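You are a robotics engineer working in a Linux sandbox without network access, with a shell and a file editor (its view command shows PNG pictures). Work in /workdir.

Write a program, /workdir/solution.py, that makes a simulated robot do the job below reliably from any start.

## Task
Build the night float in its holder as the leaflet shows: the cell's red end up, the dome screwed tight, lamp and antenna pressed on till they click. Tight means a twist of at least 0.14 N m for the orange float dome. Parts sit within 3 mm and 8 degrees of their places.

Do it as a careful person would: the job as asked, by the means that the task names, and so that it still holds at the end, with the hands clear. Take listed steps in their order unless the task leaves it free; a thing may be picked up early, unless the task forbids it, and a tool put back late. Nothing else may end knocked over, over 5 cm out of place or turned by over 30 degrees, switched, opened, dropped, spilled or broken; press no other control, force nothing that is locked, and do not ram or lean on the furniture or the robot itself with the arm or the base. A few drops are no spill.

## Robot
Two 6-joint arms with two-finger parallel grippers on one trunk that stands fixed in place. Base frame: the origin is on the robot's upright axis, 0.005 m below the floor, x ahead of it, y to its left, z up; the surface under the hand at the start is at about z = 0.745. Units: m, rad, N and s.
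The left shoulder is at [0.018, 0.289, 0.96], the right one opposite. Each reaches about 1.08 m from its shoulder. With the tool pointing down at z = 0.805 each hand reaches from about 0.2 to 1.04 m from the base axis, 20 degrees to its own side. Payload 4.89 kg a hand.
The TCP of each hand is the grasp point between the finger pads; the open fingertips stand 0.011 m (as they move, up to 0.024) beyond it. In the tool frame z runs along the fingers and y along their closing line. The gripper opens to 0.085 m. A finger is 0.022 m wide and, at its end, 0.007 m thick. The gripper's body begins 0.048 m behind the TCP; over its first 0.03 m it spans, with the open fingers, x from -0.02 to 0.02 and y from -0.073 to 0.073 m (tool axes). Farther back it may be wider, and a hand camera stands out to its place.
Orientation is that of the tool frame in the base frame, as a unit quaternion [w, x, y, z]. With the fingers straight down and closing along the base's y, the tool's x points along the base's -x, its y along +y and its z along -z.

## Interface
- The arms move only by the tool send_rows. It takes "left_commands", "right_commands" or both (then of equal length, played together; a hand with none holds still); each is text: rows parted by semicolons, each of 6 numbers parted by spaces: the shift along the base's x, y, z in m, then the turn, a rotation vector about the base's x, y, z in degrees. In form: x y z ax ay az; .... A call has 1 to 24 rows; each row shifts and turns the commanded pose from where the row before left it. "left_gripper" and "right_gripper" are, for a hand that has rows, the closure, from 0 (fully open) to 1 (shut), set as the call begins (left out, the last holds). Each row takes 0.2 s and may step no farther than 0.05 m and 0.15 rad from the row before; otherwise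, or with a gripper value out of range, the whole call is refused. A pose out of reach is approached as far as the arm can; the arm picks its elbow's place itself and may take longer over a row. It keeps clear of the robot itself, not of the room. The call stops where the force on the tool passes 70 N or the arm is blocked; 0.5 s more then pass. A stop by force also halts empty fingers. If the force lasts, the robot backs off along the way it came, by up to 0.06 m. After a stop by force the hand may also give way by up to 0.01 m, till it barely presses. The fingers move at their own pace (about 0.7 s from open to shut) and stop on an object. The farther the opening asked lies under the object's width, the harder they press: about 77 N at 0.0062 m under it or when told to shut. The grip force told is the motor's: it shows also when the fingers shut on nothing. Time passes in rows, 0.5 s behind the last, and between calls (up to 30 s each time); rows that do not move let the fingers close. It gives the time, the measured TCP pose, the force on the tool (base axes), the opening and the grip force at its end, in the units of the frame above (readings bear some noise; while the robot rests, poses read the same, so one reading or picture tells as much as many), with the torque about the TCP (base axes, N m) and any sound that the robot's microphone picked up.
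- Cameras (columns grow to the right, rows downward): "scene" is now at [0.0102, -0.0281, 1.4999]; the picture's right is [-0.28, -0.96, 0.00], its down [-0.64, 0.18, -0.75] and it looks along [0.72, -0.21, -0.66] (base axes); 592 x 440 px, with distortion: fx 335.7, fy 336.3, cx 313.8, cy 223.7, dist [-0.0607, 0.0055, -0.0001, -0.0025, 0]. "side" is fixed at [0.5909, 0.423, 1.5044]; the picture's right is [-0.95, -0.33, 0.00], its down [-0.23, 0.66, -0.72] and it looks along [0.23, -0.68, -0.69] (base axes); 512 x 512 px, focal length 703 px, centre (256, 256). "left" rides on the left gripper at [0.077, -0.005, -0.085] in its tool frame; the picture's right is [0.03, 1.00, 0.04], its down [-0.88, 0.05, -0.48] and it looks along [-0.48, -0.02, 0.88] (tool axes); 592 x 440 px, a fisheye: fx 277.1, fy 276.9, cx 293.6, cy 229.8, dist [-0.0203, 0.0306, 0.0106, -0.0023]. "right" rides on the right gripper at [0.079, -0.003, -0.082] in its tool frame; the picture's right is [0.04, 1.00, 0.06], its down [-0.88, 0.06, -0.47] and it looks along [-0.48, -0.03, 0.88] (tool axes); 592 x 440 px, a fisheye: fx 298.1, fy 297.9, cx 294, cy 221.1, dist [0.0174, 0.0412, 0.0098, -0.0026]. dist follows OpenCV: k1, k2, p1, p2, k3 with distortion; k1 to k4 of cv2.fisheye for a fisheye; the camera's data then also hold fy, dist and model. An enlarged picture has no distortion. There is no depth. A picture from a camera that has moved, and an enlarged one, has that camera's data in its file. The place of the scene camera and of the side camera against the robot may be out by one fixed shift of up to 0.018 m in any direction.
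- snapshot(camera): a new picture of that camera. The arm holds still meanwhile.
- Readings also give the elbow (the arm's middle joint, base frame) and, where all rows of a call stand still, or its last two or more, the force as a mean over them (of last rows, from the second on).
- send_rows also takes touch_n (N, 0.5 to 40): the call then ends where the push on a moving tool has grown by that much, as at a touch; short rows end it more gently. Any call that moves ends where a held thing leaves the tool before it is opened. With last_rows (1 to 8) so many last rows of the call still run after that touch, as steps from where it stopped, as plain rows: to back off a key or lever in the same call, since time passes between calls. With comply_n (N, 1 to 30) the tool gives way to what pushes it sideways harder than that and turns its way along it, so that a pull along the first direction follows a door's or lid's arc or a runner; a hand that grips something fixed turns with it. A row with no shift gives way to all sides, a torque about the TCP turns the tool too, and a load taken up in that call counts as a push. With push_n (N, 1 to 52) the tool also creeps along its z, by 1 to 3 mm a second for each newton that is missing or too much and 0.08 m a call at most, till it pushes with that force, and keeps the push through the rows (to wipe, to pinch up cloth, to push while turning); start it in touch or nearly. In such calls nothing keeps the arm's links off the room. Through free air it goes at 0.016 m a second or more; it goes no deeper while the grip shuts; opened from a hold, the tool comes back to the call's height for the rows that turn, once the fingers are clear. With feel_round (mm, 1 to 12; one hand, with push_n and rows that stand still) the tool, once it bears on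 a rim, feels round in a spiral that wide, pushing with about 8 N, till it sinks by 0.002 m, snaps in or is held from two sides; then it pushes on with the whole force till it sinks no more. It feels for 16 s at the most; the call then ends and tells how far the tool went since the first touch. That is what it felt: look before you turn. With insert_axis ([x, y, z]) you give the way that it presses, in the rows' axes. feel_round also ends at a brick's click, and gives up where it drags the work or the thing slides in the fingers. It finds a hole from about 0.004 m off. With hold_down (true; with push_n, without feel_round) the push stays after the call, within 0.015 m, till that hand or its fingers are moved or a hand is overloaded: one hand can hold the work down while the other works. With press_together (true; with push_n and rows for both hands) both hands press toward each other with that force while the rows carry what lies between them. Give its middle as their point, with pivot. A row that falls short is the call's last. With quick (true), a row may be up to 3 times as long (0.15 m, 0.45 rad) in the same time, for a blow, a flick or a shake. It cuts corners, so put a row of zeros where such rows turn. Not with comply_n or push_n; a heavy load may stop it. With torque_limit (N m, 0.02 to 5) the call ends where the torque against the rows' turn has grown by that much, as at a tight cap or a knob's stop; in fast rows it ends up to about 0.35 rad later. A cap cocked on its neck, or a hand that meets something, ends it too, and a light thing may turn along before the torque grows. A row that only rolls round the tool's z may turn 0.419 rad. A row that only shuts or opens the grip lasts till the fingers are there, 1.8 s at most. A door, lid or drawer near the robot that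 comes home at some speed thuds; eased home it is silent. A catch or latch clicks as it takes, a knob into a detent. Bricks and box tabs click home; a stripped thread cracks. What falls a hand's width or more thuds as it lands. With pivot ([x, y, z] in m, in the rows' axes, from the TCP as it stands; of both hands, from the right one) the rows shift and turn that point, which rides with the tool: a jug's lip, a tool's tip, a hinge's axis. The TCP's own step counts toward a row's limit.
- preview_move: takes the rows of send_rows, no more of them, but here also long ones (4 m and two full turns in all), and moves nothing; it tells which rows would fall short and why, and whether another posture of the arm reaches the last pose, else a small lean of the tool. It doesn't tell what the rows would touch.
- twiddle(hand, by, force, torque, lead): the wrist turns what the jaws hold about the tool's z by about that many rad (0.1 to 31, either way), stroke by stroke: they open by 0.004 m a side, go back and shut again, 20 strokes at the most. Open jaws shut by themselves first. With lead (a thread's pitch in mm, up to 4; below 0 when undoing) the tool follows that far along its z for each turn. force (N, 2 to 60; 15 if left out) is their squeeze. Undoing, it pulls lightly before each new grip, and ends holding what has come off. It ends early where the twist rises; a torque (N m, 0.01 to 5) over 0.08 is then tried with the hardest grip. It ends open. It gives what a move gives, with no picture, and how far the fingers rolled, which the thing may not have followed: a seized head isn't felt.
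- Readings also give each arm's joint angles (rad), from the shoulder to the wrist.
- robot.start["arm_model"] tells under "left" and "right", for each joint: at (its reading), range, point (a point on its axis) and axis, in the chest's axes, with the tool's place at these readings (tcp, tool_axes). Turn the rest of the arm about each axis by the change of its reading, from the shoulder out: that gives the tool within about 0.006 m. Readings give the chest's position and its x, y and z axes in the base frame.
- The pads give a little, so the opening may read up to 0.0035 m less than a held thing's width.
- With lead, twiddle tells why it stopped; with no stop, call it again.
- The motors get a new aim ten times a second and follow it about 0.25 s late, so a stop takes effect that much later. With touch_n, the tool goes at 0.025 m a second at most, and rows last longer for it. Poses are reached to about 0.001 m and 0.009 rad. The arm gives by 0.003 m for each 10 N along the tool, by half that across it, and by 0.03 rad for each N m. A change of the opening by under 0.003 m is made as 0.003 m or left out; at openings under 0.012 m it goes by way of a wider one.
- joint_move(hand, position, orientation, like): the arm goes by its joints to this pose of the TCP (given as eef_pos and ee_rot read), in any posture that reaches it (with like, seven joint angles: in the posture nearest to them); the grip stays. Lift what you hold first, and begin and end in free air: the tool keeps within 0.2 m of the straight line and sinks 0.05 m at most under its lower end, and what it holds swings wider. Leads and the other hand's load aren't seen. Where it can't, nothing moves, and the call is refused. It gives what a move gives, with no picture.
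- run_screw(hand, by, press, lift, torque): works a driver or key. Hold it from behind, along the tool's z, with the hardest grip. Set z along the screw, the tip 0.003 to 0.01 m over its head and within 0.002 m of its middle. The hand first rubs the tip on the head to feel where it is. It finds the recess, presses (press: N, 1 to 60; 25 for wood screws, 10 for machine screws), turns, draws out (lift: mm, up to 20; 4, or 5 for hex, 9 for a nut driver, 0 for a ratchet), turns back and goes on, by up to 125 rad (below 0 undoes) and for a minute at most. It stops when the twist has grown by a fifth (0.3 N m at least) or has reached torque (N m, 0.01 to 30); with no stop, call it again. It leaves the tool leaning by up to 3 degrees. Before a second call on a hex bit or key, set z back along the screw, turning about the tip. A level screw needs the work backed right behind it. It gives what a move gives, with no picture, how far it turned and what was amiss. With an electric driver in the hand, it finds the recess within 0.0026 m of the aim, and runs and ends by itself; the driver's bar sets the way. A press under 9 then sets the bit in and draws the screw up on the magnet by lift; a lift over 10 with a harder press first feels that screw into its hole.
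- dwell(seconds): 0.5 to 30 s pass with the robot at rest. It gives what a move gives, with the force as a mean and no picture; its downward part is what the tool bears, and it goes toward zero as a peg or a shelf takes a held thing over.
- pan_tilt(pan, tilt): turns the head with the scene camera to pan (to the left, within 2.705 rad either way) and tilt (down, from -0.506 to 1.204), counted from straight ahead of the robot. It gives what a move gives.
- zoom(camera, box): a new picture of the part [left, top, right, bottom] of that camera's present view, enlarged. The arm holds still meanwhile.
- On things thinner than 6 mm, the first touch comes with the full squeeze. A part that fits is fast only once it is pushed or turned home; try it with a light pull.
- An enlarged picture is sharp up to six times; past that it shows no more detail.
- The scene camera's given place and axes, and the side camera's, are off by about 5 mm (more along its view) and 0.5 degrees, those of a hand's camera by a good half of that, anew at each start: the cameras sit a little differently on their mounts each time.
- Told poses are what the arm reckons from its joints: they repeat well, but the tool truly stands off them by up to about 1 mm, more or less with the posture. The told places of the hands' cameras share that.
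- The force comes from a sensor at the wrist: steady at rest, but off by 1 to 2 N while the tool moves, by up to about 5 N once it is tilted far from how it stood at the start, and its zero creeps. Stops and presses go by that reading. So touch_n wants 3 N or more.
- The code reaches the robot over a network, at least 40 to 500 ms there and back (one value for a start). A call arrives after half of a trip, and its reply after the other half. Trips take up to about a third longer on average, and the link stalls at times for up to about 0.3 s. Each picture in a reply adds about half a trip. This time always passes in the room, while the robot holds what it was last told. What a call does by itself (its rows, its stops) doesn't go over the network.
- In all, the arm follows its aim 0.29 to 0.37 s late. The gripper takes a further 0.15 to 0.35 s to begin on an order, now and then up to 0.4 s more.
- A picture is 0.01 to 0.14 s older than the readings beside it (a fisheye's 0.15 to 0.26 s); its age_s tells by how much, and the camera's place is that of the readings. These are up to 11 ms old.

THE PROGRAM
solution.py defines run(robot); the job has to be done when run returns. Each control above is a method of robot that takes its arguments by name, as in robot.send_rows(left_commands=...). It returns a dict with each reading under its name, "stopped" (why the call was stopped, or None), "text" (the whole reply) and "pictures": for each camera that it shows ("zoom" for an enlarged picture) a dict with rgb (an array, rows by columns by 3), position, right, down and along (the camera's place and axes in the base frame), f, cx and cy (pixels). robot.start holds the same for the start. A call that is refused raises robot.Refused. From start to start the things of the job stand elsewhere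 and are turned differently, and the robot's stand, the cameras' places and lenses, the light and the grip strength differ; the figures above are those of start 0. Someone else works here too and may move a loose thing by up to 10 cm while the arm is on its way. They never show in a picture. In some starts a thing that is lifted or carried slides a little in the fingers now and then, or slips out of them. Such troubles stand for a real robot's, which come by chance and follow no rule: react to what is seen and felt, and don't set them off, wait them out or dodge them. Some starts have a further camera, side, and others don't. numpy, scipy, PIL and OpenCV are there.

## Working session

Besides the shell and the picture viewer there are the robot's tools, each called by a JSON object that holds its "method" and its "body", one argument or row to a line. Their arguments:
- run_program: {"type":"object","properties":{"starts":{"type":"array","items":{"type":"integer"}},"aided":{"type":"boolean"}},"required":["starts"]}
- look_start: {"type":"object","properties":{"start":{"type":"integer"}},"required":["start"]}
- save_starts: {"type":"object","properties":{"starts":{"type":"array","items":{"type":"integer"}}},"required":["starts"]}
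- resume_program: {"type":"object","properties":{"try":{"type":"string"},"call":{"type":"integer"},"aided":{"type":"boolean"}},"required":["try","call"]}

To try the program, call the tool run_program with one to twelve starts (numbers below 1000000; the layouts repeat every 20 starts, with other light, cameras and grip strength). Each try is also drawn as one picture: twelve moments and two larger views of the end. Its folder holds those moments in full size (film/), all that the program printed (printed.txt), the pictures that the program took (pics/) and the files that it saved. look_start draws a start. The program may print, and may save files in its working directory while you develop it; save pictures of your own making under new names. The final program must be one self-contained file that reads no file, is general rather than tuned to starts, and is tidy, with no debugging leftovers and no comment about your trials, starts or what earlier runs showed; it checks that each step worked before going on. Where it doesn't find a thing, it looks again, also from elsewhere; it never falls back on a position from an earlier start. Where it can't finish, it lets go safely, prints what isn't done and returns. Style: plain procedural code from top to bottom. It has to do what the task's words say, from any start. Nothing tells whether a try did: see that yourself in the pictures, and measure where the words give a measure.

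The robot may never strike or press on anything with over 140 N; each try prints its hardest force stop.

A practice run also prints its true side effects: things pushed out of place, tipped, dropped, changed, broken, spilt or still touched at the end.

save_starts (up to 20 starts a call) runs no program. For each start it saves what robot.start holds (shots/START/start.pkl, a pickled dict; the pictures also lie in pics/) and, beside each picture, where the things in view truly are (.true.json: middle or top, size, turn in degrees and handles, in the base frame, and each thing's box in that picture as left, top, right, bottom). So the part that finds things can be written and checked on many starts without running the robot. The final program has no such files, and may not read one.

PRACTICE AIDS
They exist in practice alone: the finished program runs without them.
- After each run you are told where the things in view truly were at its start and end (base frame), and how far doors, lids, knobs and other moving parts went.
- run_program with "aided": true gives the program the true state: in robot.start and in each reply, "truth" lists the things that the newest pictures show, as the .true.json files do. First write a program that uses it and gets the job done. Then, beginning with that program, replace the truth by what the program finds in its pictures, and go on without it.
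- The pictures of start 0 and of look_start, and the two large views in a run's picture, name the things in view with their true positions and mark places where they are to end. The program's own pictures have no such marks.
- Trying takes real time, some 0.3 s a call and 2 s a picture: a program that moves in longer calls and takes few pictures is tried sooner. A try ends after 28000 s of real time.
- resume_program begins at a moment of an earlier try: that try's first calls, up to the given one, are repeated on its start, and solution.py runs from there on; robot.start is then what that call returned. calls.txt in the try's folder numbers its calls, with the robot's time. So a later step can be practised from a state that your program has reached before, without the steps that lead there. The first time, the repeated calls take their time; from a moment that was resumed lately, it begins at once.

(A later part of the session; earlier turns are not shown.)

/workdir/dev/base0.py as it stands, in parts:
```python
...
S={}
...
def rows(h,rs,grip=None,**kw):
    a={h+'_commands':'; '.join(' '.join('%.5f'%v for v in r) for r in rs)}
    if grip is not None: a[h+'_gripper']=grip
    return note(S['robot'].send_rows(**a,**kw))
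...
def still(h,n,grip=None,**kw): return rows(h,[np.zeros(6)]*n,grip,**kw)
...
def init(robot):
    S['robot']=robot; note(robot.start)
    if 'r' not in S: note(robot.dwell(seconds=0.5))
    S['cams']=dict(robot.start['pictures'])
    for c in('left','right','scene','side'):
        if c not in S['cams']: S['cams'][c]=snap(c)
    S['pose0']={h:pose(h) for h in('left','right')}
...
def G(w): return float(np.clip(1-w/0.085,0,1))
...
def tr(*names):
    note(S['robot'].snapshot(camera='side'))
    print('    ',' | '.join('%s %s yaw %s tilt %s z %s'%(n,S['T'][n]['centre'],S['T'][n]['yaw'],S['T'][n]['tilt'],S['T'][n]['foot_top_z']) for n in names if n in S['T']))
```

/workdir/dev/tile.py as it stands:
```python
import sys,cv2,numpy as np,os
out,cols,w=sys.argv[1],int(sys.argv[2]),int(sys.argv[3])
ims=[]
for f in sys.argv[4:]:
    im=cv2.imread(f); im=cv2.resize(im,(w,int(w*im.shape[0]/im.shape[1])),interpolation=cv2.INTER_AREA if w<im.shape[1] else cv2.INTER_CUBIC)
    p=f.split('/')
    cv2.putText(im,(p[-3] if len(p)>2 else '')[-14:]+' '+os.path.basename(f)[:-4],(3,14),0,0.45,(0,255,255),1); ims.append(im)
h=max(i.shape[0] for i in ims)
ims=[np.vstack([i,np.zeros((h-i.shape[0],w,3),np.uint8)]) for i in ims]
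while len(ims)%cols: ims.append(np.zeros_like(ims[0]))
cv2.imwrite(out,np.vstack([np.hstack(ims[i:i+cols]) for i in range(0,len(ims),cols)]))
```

{"method": "resume_program", "body": {
  "try": "009_start0",
  "call": 199,
  "aided": true
}}

```text
start 0: the program ran to its end; ended at 428 s after 93 calls; force stops 0; side effects: none; picture: runs/010_start0/film.png
truly, at the start (base frame, m): brass ballast middle [0.815, 0.02, 0.766], turned -100.0 degrees; blue cell middle [0.828, -0.145, 0.773], turned 79.0 degrees; green lamp insert middle [0.702, -0.41, 0.755], turned -46.0 degrees; orange float dome middle [0.827, -0.199, 0.785], turned 51.0 degrees; lime antenna middle [0.731, -0.327, 0.788], turned -153.0 degrees; black float hull middle [0.77, -0.141, 0.806], turned -95.0 degrees
truly, at the end (base frame, m): orange float dome middle [0.77, -0.141, 0.865], turned -41.0 degrees; lime antenna middle [0.77, -0.141, 0.91], turned -153.0 degrees; black float hull middle [0.77, -0.141, 0.806], turned -97.0 degrees; night float kit board middle [0.77, -0.141, 0.765], turned -95.0 degrees; night float leaflet middle [1.023, -0.204, 0.868], turned -103.0 degrees
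0.891]
p t 408.9 [ 0.7717 -0.1411  0.9093] q [0.011, 0.001, 1.0, 0.003] F [-0.2, -0.5, 30.0] T [-0.04, 0.06, 0.02] w 0.0136 g 65.6 []
     antenna [0.772, -0.14, 0.91] yaw -153.0 tilt 1 z [0.881, 0.938] | dome [0.772, -0.14, 0.864] yaw -41.0 tilt 1 z [0.838, 0.891]
p t 410.3 [ 0.7716 -0.1409  0.9093] q [0.011, 0.001, 1.0, 0.003] F [-0.4, -0.8, 31.7] T [-0.01, 0.03, 0.02] w 0.0136 g 65.8 []
     antenna [0.772, -0.14, 0.91] yaw -153.0 tilt 1 z [0.881, 0.938] | dome [0.772, -0.14, 0.864] yaw -41.0 tilt 1 z [0.838, 0.891]
p t 411.6 [ 0.7718 -0.1408  0.9092] q [0.011, 0.001, 1.0, 0.003] F [-0.1, -0.6, 33.6] T [-0.04, 0.05, 0.02] w 0.0136 g 66.0 []
     antenna [0.773, -0.14, 0.909] yaw -153.0 tilt 1 z [0.881, 0.938] | dome [0.772, -0.14, 0.864] yaw -41.0 tilt 1 z [0.838, 0.891]
p t 413.0 [ 0.7724 -0.1403  0.909 ] q [0.011, -0.003, 1.0, 0.003] F [0.3, -0.7, 35.3] T [-0.01, 0.06, 0.01] w 0.0136 g 65.4 []
     antenna [0.773, -0.14, 0.909] yaw -153.0 tilt 1 z [0.881, 0.938] | dome [0.772, -0.14, 0.864] yaw -41.0 tilt 1 z [0.838, 0.891]
u t 414.5 [ 0.7726 -0.1402  0.9091] q [0.01, -0.003, 1.0, 0.002] F [-0.1, -0.6, 33.6] T [-0.03, 0.0, 0.02] w 0.0136 g 65.3 []
u t 415.6 [ 0.7725 -0.141   0.9093] q [0.01, -0.003, 1.0, 0.003] F [0.2, 0.0, 29.7] T [-0.01, -0.04, 0.02] w 0.0136 g 65.5 []
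u t 416.8 [ 0.7724 -0.1408  0.9093] q [0.01, -0.003, 1.0, 0.003] F [0.5, -0.5, 26.4] T [0.06, -0.04, 0.02] w 0.0136 g 66.2 []
u t 417.9 [ 0.7722 -0.1408  0.9094] q [0.009, -0.004, 1.0, 0.002] F [0.6, -0.3, 23.0] T [0.02, -0.07, 0.02] w 0.0136 g 66.2 []
u t 419.0 [ 0.7717 -0.1409  0.9094] q [0.009, -0.004, 1.0, 0.002] F [0.9, -0.2, 18.9] T [0.0, -0.11, 0.02] w 0.0136 g 65.6 []
u t 420.1 [ 0.7712 -0.1409  0.9095] q [0.009, -0.004, 1.0, 0.002] F [1.3, -0.4, 15.1] T [0.06, -0.13, 0.02] w 0.0136 g 65.7 []
u t 421.3 [ 0.7713 -0.1413  0.9096] q [0.008, -0.004, 1.0, 0.003] F [1.2, -0.3, 11.3] T [0.1, -0.15, 0.02] w 0.0136 g 66.2 []
u t 422.4 [ 0.7712 -0.1409  0.9096] q [0.006, -0.003, 1.0, 0.002] F [1.3, 0.1, 8.0] T [0.03, -0.14, 0.02] w 0.0136 g 66.2 []
u t 423.5 [ 0.7707 -0.1408  0.9095] q [0.005, -0.003, 1.0, 0.002] F [1.4, -0.2, 4.3] T [0.03, -0.12, 0.02] w 0.0136 g 65.6 []
open t 425.7 [ 0.7708 -0.1408  0.9095] q [0.007, -0.003, 1.0, 0.002] F [0.3, -0.1, 0.0] T [0.03, 0.03, 0.01] w 0.0231 g 0.0 []
     antenna [0.77, -0.141, 0.91] yaw -153.0 tilt 0 z [0.881, 0.939] | dome [0.77, -0.141, 0.865] yaw -41.0 tilt 0 z [0.839, 0.89] | hull [0.77, -0.141, 0.806] yaw -97.0 tilt 0 z [0.76, 0.853]
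```

```bash
cd /workdir; d=$(ls -d runs/* | tail -1); cat $d/printed.txt | sed 's/q \[[^]]*\]//' | cut -c1-190; python3 dev/tile.py view/t.png 4 400 $(ls $d/pics/*zoom.png | tail -8)
```

```text
turn t 341.0 [ 0.7699 -0.141   0.8707]  F [-0.1, -0.2, 0.0] T [0.06, -0.03, -0.03] w 0.0452 g 46.7 ['stopped in row 17 (right hand): the torque grew by the amount asked; the commanded pose i
     dome [0.77, -0.141, 0.865] yaw -41.0 tilt 0 z [0.839, 0.891] | hull [0.77, -0.141, 0.806] yaw -97.0 tilt 0 z [0.76, 0.853]
[0.05, 0.01, -0.05] [-0.49, 0.0, -0.03] None     dome [0.77, -0.141, 0.865] yaw -41.0 tilt 0 z [0.839, 0.891] | hull [0.77, -0.141, 0.806] yaw -97.0 tilt 0 z [0.76, 0.853]
[0.09, 0.0, 0.08] [-0.48, 0.02, -0.13] None     dome [0.77, -0.141, 0.865] yaw -41.0 tilt 0 z [0.839, 0.891] | hull [0.77, -0.141, 0.806] yaw -97.0 tilt 0 z [0.76, 0.853]
[0.03, 0.01, 0.3] [-0.49, -0.02, -0.38] None     dome [0.77, -0.141, 0.865] yaw -42.0 tilt 0 z [0.839, 0.891] | hull [0.77, -0.141, 0.806] yaw -97.0 tilt 0 z [0.76, 0.853]
[0.07, 0.0, 0.38] [-0.44, -0.02, -0.45] None     dome [0.77, -0.141, 0.865] yaw -42.0 tilt 0 z [0.839, 0.891] | hull [0.77, -0.141, 0.806] yaw -98.0 tilt 0 z [0.76, 0.853]
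     dome [0.77, -0.141, 0.865] yaw -41.0 tilt 0 z [0.839, 0.89] | hull [0.77, -0.141, 0.806] yaw -97.0 tilt 0 z [0.76, 0.853]
 down t 366.3 [ 0.7314 -0.3274  0.7881]  F [0.3, -0.4, -0.1] T [0.06, 0.03, 0.02] w 0.026 g 0.0 []
gripped t 368.4 [ 0.7314 -0.3273  0.7883]  F [0.5, -0.4, 0.0] T [0.07, 0.06, 0.01] w 0.0136 g 22.1 []
gripped t 370.1 [ 0.7314 -0.3273  0.7883]  F [0.1, -0.6, 0.1] T [0.1, 0.01, 0.02] w 0.0136 g 65.8 []
in t 386.2 [ 0.7701 -0.1412  0.9098]  F [0.1, -0.5, 0.4] T [0.01, 0.01, 0.01] w 0.0136 g 65.6 ['heard: snap', "stopped in row 17 (right hand): the force on the tool changed by as much as was
     antenna [0.77, -0.14, 0.91] yaw -153.0 tilt 0 z [0.881, 0.939] | dome [0.77, -0.14, 0.865] yaw -41.0 tilt 0 z [0.839, 0.89]
p t 387.5 [ 0.77   -0.1412  0.9097]  F [0.0, -0.4, 2.9] T [-0.01, 0.0, 0.02] w 0.0136 g 65.4 []
     antenna [0.77, -0.14, 0.91] yaw -153.0 tilt 0 z [0.881, 0.939] | dome [0.77, -0.14, 0.865] yaw -41.0 tilt 0 z [0.839, 0.89]
p t 388.9 [ 0.7701 -0.1412  0.9097]  F [0.0, -0.8, 5.1] T [0.04, 0.02, 0.01] w 0.0136 g 65.9 []
     antenna [0.77, -0.14, 0.91] yaw -153.0 tilt 0 z [0.881, 0.939] | dome [0.77, -0.14, 0.865] yaw -41.0 tilt 0 z [0.839, 0.89]
p t 390.2 [ 0.7702 -0.1412  0.9097]  F [0.2, -0.3, 6.5] T [-0.04, 0.07, 0.01] w 0.0136 g 66.0 []
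     antenna [0.77, -0.14, 0.91] yaw -153.0 tilt 0 z [0.881, 0.939] | dome [0.77, -0.14, 0.865] yaw -41.0 tilt 0 z [0.839, 0.89]
p t 391.5 [ 0.7704 -0.1411  0.9097]  F [-0.4, -0.7, 8.6] T [0.0, 0.04, 0.01] w 0.0136 g 65.7 []
     antenna [0.771, -0.14, 0.91] yaw -153.0 tilt 0 z [0.881, 0.939] | dome [0.771, -0.14, 0.865] yaw -41.0 tilt 0 z [0.839, 0.89]
p t 392.9 [ 0.7706 -0.1411  0.9096]  F [-0.6, -0.7, 10.7] T [-0.02, 0.07, 0.01] w 0.0136 g 65.7 []
     antenna [0.771, -0.14, 0.91] yaw -153.0 tilt 0 z [0.881, 0.939] | dome [0.771, -0.14, 0.865] yaw -41.0 tilt 0 z [0.839, 0.89]
p t 394.2 [ 0.7702 -0.1408  0.9096]  F [-0.2, -0.8, 11.9] T [-0.05, 0.05, 0.01] w 0.0136 g 65.6 []
     antenna [0.77, -0.14, 0.91] yaw -153.0 tilt 0 z [0.881, 0.938] | dome [0.77, -0.14, 0.865] yaw -41.0 tilt 0 z [0.839, 0.89]
p t 395.6 [ 0.7705 -0.1415  0.9096]  F [-0.4, -0.5, 13.5] T [0.02, 0.08, 0.02] w 0.0136 g 66.5 []
     antenna [0.771, -0.141, 0.91] yaw -153.0 tilt 0 z [0.881, 0.938] | dome [0.771, -0.141, 0.865] yaw -41.0 tilt 0 z [0.839, 0.89]
p t 396.9 [ 0.7703 -0.1411  0.9095]  F [-0.6, -0.4, 15.4] T [-0.07, 0.06, 0.02] w 0.0136 g 66.1 []
     antenna [0.771, -0.14, 0.91] yaw -153.0 tilt 0 z [0.881, 0.938] | dome [0.771, -0.14, 0.865] yaw -41.0 tilt 0 z [0.839, 0.89]
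p t 398.2 [ 0.7705 -0.1413  0.9095]  F [-0.9, -0.5, 17.2] T [-0.02, 0.05, 0.02] w 0.0136 g 65.5 []
     antenna [0.771, -0.141, 0.91] yaw -153.0 tilt 0 z [0.881, 0.938] | dome [0.771, -0.14, 0.865] yaw -41.0 tilt 0 z [0.839, 0.89]
p t 399.6 [ 0.7706 -0.1409  0.9095]  F [-0.7, -0.8, 19.7] T [-0.07, 0.1, 0.02] w 0.0136 g 65.8 []
     antenna [0.771, -0.14, 0.91] yaw -153.0 tilt 0 z [0.881, 0.938] | dome [0.771, -0.14, 0.865] yaw -41.0 tilt 0 z [0.839, 0.89]
p t 400.9 [ 0.7706 -0.1412  0.9095]  F [-0.8, -0.6, 20.8] T [-0.03, 0.08, 0.02] w 0.0136 g 66.2 []
     antenna [0.771, -0.14, 0.91] yaw -153.0 tilt 0 z [0.881, 0.938] | dome [0.771, -0.14, 0.865] yaw -41.0 tilt 0 z [0.839, 0.89]
p t 402.3 [ 0.771  -0.1408  0.9095]  F [-0.9, -1.0, 22.9] T [-0.05, 0.11, 0.02] w 0.0136 g 65.8 []
     antenna [0.771, -0.14, 0.91] yaw -153.0 tilt 0 z [0.881, 0.938] | dome [0.771, -0.14, 0.865] yaw -41.0 tilt 0 z [0.839, 0.89]
p t 403.6 [ 0.7712 -0.1411  0.9095]  F [-0.8, -0.6, 24.6] T [-0.04, 0.1, 0.02] w 0.0136 g 65.4 []
     antenna [0.771, -0.14, 0.91] yaw -153.0 tilt 0 z [0.881, 0.938] | dome [0.771, -0.14, 0.865] yaw -41.0 tilt 1 z [0.839, 0.89]
p t 404.9 [ 0.7715 -0.1413  0.9095]  F [-1.0, -0.6, 26.2] T [-0.01, 0.07, 0.02] w 0.0136 g 66.0 []
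     antenna [0.772, -0.141, 0.91] yaw -153.0 tilt 0 z [0.881, 0.938] | dome [0.772, -0.14, 0.865] yaw -41.0 tilt 1 z [0.839, 0.89]
p t 406.3 [ 0.7714 -0.1412  0.9094]  F [-0.4, -0.8, 26.1] T [0.02, 0.12, 0.02] w 0.0136 g 65.7 []
     antenna [0.772, -0.141, 0.91] yaw -153.0 tilt 0 z [0.881, 0.938] | dome [0.772, -0.14, 0.865] yaw -41.0 tilt 1 z [0.839, 0.891]
p t 407.6 [ 0.7717 -0.1412  0.9093]  F [-0.7, -0.3, 30.1] T [-0.06, 0.07, 0.02] w 0.0136 g 66.0 []
     antenna [0.773, -0.14, 0.91] yaw -153.0 tilt 1 z [0.881, 0.938] | dome [0.772, -0.14, 0.864] yaw -41.0 tilt 1 z [0.838, 0.891]
p t 408.9 [ 0.7717 -0.1411  0.9093]  F [-0.2, -0.5, 30.0] T [-0.04, 0.06, 0.02] w 0.0136 g 65.6 []
     antenna [0.772, -0.14, 0.91] yaw -153.0 tilt 1 z [0.881, 0.938] | dome [0.772, -0.14, 0.864] yaw -41.0 tilt 1 z [0.838, 0.891]
p t 410.3 [ 0.7716 -0.1409  0.9093]  F [-0.4, -0.8, 31.7] T [-0.01, 0.03, 0.02] w 0.0136 g 65.8 []
     antenna [0.772, -0.14, 0.91] yaw -153.0 tilt 1 z [0.881, 0.938] | dome [0.772, -0.14, 0.864] yaw -41.0 tilt 1 z [0.838, 0.891]
p t 411.6 [ 0.7718 -0.1408  0.9092]  F [-0.1, -0.6, 33.6] T [-0.04, 0.05, 0.02] w 0.0136 g 66.0 []
     antenna [0.773, -0.14, 0.909] yaw -153.0 tilt 1 z [0.881, 0.938] | dome [0.772, -0.14, 0.864] yaw -41.0 tilt 1 z [0.838, 0.891]
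p t 413.0 [ 0.7724 -0.1403  0.909 ]  F [0.3, -0.7, 35.3] T [-0.01, 0.06, 0.01] w 0.0136 g 65.4 []
     antenna [0.773, -0.14, 0.909] yaw -153.0 tilt 1 z [0.881, 0.938] | dome [0.772, -0.14, 0.864] yaw -41.0 tilt 1 z [0.838, 0.891]
u t 414.5 [ 0.7726 -0.1402  0.9091]  F [-0.1, -0.6, 33.6] T [-0.03, 0.0, 0.02] w 0.0136 g 65.3 []
u t 415.6 [ 0.7725 -0.141   0.9093]  F [0.2, 0.0, 29.7] T [-0.01, -0.04, 0.02] w 0.0136 g 65.5 []
u t 416.8 [ 0.7724 -0.1408  0.9093]  F [0.5, -0.5, 26.4] T [0.06, -0.04, 0.02] w 0.0136 g 66.2 []
u t 417.9 [ 0.7722 -0.1408  0.9094]  F [0.6, -0.3, 23.0] T [0.02, -0.07, 0.02] w 0.0136 g 66.2 []
u t 419.0 [ 0.7717 -0.1409  0.9094]  F [0.9, -0.2, 18.9] T [0.0, -0.11, 0.02] w 0.0136 g 65.6 []
u t 420.1 [ 0.7712 -0.1409  0.9095]  F [1.3, -0.4, 15.1] T [0.06, -0.13, 0.02] w 0.0136 g 65.7 []
u t 421.3 [ 0.7713 -0.1413  0.9096]  F [1.2, -0.3, 11.3] T [0.1, -0.15, 0.02] w 0.0136 g 66.2 []
u t 422.4 [ 0.7712 -0.1409  0.9096]  F [1.3, 0.1, 8.0] T [0.03, -0.14, 0.02] w 0.0136 g 66.2 []
u t 423.5 [ 0.7707 -0.1408  0.9095]  F [1.4, -0.2, 4.3] T [0.03, -0.12, 0.02] w 0.0136 g 65.6 []
open t 425.7 [ 0.7708 -0.1408  0.9095]  F [0.3, -0.1, 0.0] T [0.03, 0.03, 0.01] w 0.0231 g 0.0 []
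     antenna [0.77, -0.141, 0.91] yaw -153.0 tilt 0 z [0.881, 0.939] | dome [0.77, -0.141, 0.865] yaw -41.0 tilt 0 z [0.839, 0.89] | hull [0.77, -0.141, 0.806] yaw -97.0 tilt 0 z [0.76, 0.85
```

View /workdir/view/t.png

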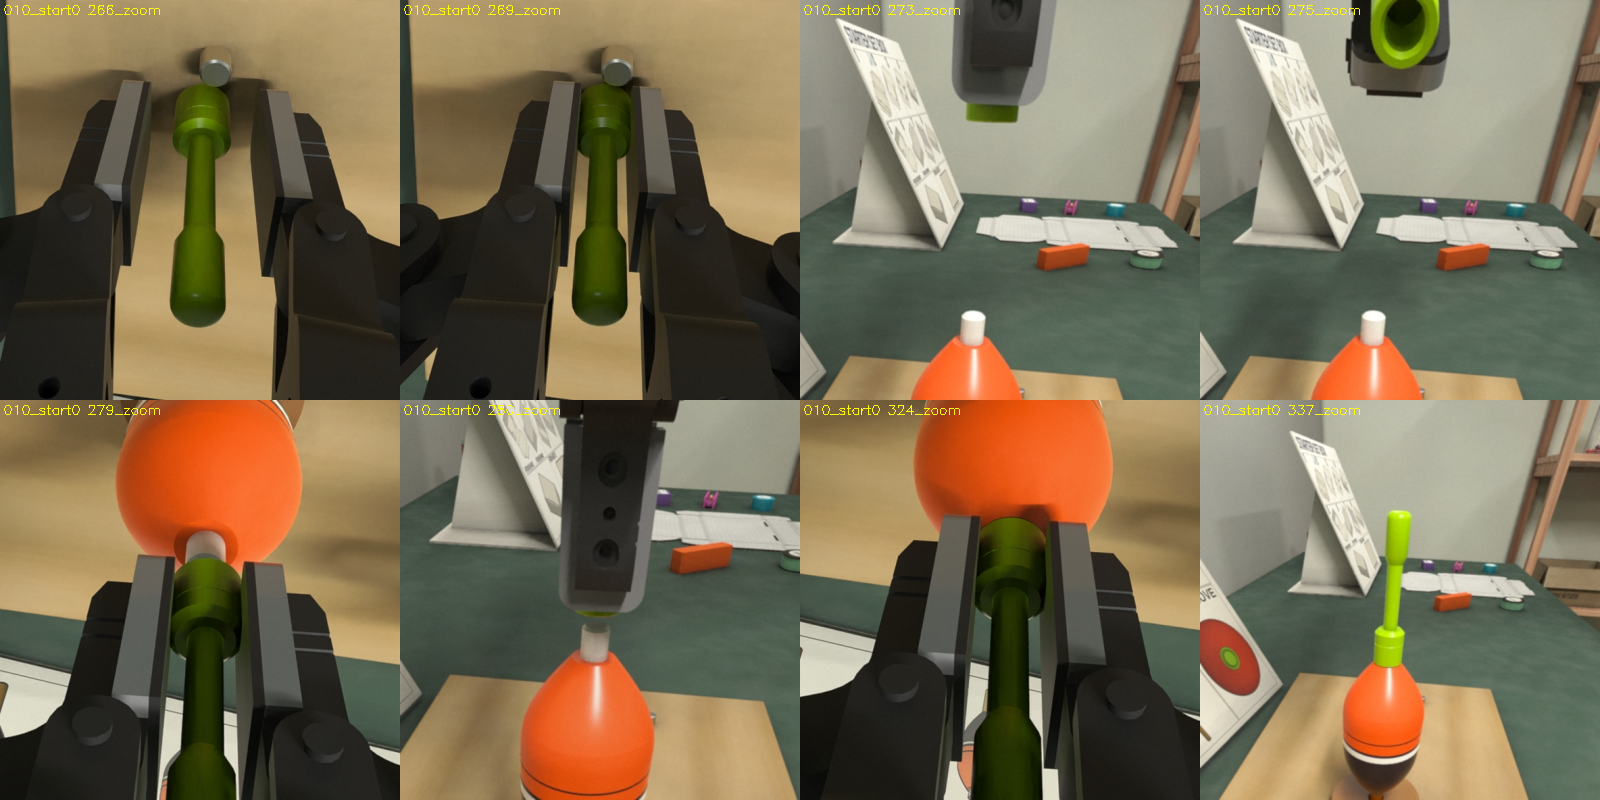

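```bash
cd /workdir; grep -n "124.6\|12[0-3]\.[0-9] s" runs/006_start0/calls.txt; cat > dev/e8.py <<'E'
def run(robot):
    init(robot); h='right'
    def s(t): r=S['r']; print(t,r['right_eef_pos'],r['right_wrist_force'],r.get('heard'),end=''); tr('insert')
    still(h,3,G(0.02)); s('g')
    for k in range(25):
        r=rows(h,[[0,0,-0.002,0,0,0],[0]*6]); s('p')
        if r['right_wrist_force'][2]>25: break
    while S['r']['right_wrist_force'][2]>5:
        rows(h,[[0,0,0.002,0,0,0],[0]*6]); s('u')
    for k in range(4):
        rows(h,[[0,0,0.002,0,0,0],[0]*6]); s('pull'); tr('hull')
E
cat dev/base0.py dev/e8.py > solution.py
```

```text
79:79 120.4 s send_rows
80:80 120.5 s zoom
81:81 120.8 s zoom
82:82 124.6 s send_rows
```

{"method": "resume_program", "body": {
  "try": "006_start0",
  "call": 82,
  "aided": true
}}

```text
start 0: the program ran to its end; ended at 154 s after 48 calls; force stops 0; side effects: nf lamp is still touched; picture: runs/011_start0/film.png
truly, at the start (base frame, m): brass ballast middle [0.815, 0.02, 0.766], turned -100.0 degrees; blue cell middle [0.828, -0.145, 0.773], turned 79.0 degrees; green lamp insert middle [0.702, -0.41, 0.755], turned -46.0 degrees; orange float dome middle [0.827, -0.199, 0.785], turned 51.0 degrees; lime antenna middle [0.731, -0.327, 0.788], turned -153.0 degrees; black float hull middle [0.77, -0.141, 0.806], turned -95.0 degrees
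truly, at the end (base frame, m): green lamp insert middle [0.771, -0.141, 0.864], turned -136.0 degrees; orange float dome middle [0.827, -0.199, 0.785], turned 51.0 degrees; lime antenna middle [0.731, -0.327, 0.789], turned -153.0 degrees; black float hull middle [0.77, -0.141, 0.813], turned -95.0 degrees; night float kit board middle [0.77, -0.141, 0.765], turned -95.0 degrees; night float leaflet middle [1.023, -0.204, 0.868], turned -103.0 degrees
   insert [0.771, -0.141, 0.858] yaw -137.0 tilt 0 z [0.848, 0.868]
p [0.7709, -0.1409, 0.8736] [-0.4, -0.3, 7.6] None     insert [0.771, -0.14, 0.858] yaw -137.0 tilt 0 z [0.847, 0.868]
p [0.7714, -0.1409, 0.8735] [-1.3, -0.3, 11.1] None     insert [0.772, -0.14, 0.857] yaw -137.0 tilt 0 z [0.847, 0.867]
p [0.7714, -0.1408, 0.8732] [-0.4, -0.3, 14.0] None     insert [0.772, -0.14, 0.857] yaw -137.0 tilt 1 z [0.847, 0.867]
p [0.7712, -0.1411, 0.8723] [-1.0, -1.2, 16.5] snap     insert [0.772, -0.141, 0.856] yaw -137.0 tilt 0 z [0.846, 0.866]
p [0.7714, -0.1409, 0.8723] [-1.9, -1.6, 20.6] None     insert [0.772, -0.14, 0.856] yaw -137.0 tilt 1 z [0.846, 0.866]
p [0.7717, -0.1413, 0.8722] [-1.5, -0.6, 23.9] None     insert [0.772, -0.141, 0.856] yaw -136.0 tilt 1 z [0.846, 0.866]
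p [0.7721, -0.1412, 0.8721] [-1.0, -1.2, 27.6] None     insert [0.773, -0.141, 0.856] yaw -136.0 tilt 1 z [0.846, 0.866]
u [0.772, -0.1413, 0.8721] [-0.3, -0.7, 24.2] None     insert [0.773, -0.141, 0.856] yaw -136.0 tilt 1 z [0.846, 0.867]
u [0.772, -0.1413, 0.8722] [-0.2, -0.9, 20.0] None     insert [0.773, -0.141, 0.856] yaw -136.0 tilt 1 z [0.846, 0.867]
u [0.7719, -0.1413, 0.8722] [-0.7, -1.3, 17.0] None     insert [0.772, -0.141, 0.856] yaw -136.0 tilt 1 z [0.846, 0.867]
u [0.7719, -0.1412, 0.8723] [-0.6, -1.3, 13.7] None     insert [0.772, -0.141, 0.856] yaw -136.0 tilt 2 z [0.846, 0.867]
u [0.7719, -0.1412, 0.8723] [0.1, -1.3, 9.8] None     insert [0.772, -0.141, 0.856] yaw -136.0 tilt 2 z [0.846, 0.867]
u [0.7718, -0.1412, 0.8724] [0.3, -1.0, 6.0] None     insert [0.772, -0.141, 0.856] yaw -136.0 tilt 2 z [0.846, 0.867]
u [0.7712, -0.1411, 0.8726] [1.7, -1.0, 2.9] None     insert [0.772, -0.14, 0.857] yaw -136.0 tilt 1 z [0.846, 0.867]
pull [0.7708, -0.1411, 0.8733] [1.5, -0.8, -1.4] None     insert [0.771, -0.141, 0.857] yaw -136.0 tilt 1 z [0.847, 0.868]
     hull [0.77, -0.141, 0.807] yaw -95.0 tilt 1 z [0.76, 0.854]
pull [0.7708, -0.1413, 0.8757] [1.2, -1.1, -1.1] None     insert [0.771, -0.141, 0.86] yaw -136.0 tilt 1 z [0.849, 0.87]
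     hull [0.77, -0.141, 0.809] yaw -95.0 tilt 1 z [0.763, 0.856]
pull [0.7709, -0.1414, 0.8777] [1.1, -0.9, -0.8] None     insert [0.772, -0.141, 0.862] yaw -136.0 tilt 1 z [0.851, 0.872]
     hull [0.771, -0.141, 0.811] yaw -95.0 tilt 1 z [0.764, 0.858]
pull [0.7706, -0.141, 0.8798] [1.6, -1.1, -0.4] None     insert [0.771, -0.141, 0.864] yaw -136.0 tilt 1 z [0.853, 0.874]
     hull [0.77, -0.141, 0.813] yaw -95.0 tilt 1 z [0.766, 0.86]
```

```bash
cd /workdir; d=$(ls -d runs/* | tail -1); cat $d/printed.txt | cut -c1-150 | head -14
```

```text
g [0.7709, -0.1412, 0.874] [0.2, -0.2, 0.2] None     insert [0.771, -0.141, 0.858] yaw -137.0 tilt 0 z [0.848, 0.868]
p [0.771, -0.1412, 0.8738] [-0.7, -0.2, 3.4] None     insert [0.771, -0.141, 0.858] yaw -137.0 tilt 0 z [0.848, 0.868]
p [0.7709, -0.1409, 0.8736] [-0.4, -0.3, 7.6] None     insert [0.771, -0.14, 0.858] yaw -137.0 tilt 0 z [0.847, 0.868]
p [0.7714, -0.1409, 0.8735] [-1.3, -0.3, 11.1] None     insert [0.772, -0.14, 0.857] yaw -137.0 tilt 0 z [0.847, 0.867]
p [0.7714, -0.1408, 0.8732] [-0.4, -0.3, 14.0] None     insert [0.772, -0.14, 0.857] yaw -137.0 tilt 1 z [0.847, 0.867]
p [0.7712, -0.1411, 0.8723] [-1.0, -1.2, 16.5] snap     insert [0.772, -0.141, 0.856] yaw -137.0 tilt 0 z [0.846, 0.866]
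p [0.7714, -0.1409, 0.8723] [-1.9, -1.6, 20.6] None     insert [0.772, -0.14, 0.856] yaw -137.0 tilt 1 z [0.846, 0.866]
p [0.7717, -0.1413, 0.8722] [-1.5, -0.6, 23.9] None     insert [0.772, -0.141, 0.856] yaw -136.0 tilt 1 z [0.846, 0.866]
p [0.7721, -0.1412, 0.8721] [-1.0, -1.2, 27.6] None     insert [0.773, -0.141, 0.856] yaw -136.0 tilt 1 z [0.846, 0.866]
u [0.772, -0.1413, 0.8721] [-0.3, -0.7, 24.2] None     insert [0.773, -0.141, 0.856] yaw -136.0 tilt 1 z [0.846, 0.867]
u [0.772, -0.1413, 0.8722] [-0.2, -0.9, 20.0] None     insert [0.773, -0.141, 0.856] yaw -136.0 tilt 1 z [0.846, 0.867]
u [0.7719, -0.1413, 0.8722] [-0.7, -1.3, 17.0] None     insert [0.772, -0.141, 0.856] yaw -136.0 tilt 1 z [0.846, 0.867]
u [0.7719, -0.1412, 0.8723] [-0.6, -1.3, 13.7] None     insert [0.772, -0.141, 0.856] yaw -136.0 tilt 2 z [0.846, 0.867]
u [0.7719, -0.1412, 0.8723] [0.1, -1.3, 9.8] None     insert [0.772, -0.141, 0.856] yaw -136.0 tilt 2 z [0.846, 0.867]
```

```bash
cd /workdir; cat > dev/grid.py <<'E'
import cv2,numpy as np
def crop(f,box,k,flip=False):
    im=cv2.imread(f); x0,y0,x1,y1=box
    im=cv2.resize(im[y0:y1,x0:x1],None,fx=k,fy=k,interpolation=cv2.INTER_CUBIC)
    im=(255*(im/255.)**0.7).astype(np.uint8)
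    for x in range((x0//50+1)*50,x1,50): cv2.line(im,(int((x-x0)*k),0),(int((x-x0)*k),8),(0,0,255)); cv2.putText(im,str(x),(int((x-x0)*k)-10,20),0,0.4,(0,0,255))
    for y in range((y0//50+1)*50,y1,50): cv2.line(im,(0,int((y-y0)*k)),(8,int((y-y0)*k)),(0,0,255)); cv2.putText(im,str(y),(10,int((y-y0)*k)+4),0,0.4,(0,0,255))
    o=np.zeros((600,600,3),np.uint8); im=im[:600,:600]; o[:im.shape[0],:im.shape[1]]=im; return o
a=[crop('runs/005_start0/pics/029_zoom.png',(230,220,380,370),4),crop('runs/005_start0/pics/058_zoom.png',(150,110,450,410),2),crop('runs/006_start0/pics/092_zoom.png',(160,160,460,460),2),
crop('runs/006_start0/pics/129_zoom.png',(0,0,592,592),1),crop('runs/010_start0/pics/337_zoom.png',(150,150,450,450),2),crop('runs/006_start0/pics/094_zoom.png',(160,120,460,420),2)]
cv2.imwrite('view/t.png',np.vstack([np.hstack(a[:3]),np.hstack(a[3:])]))
E
python3 dev/grid.py
```

```text
(no output)
```

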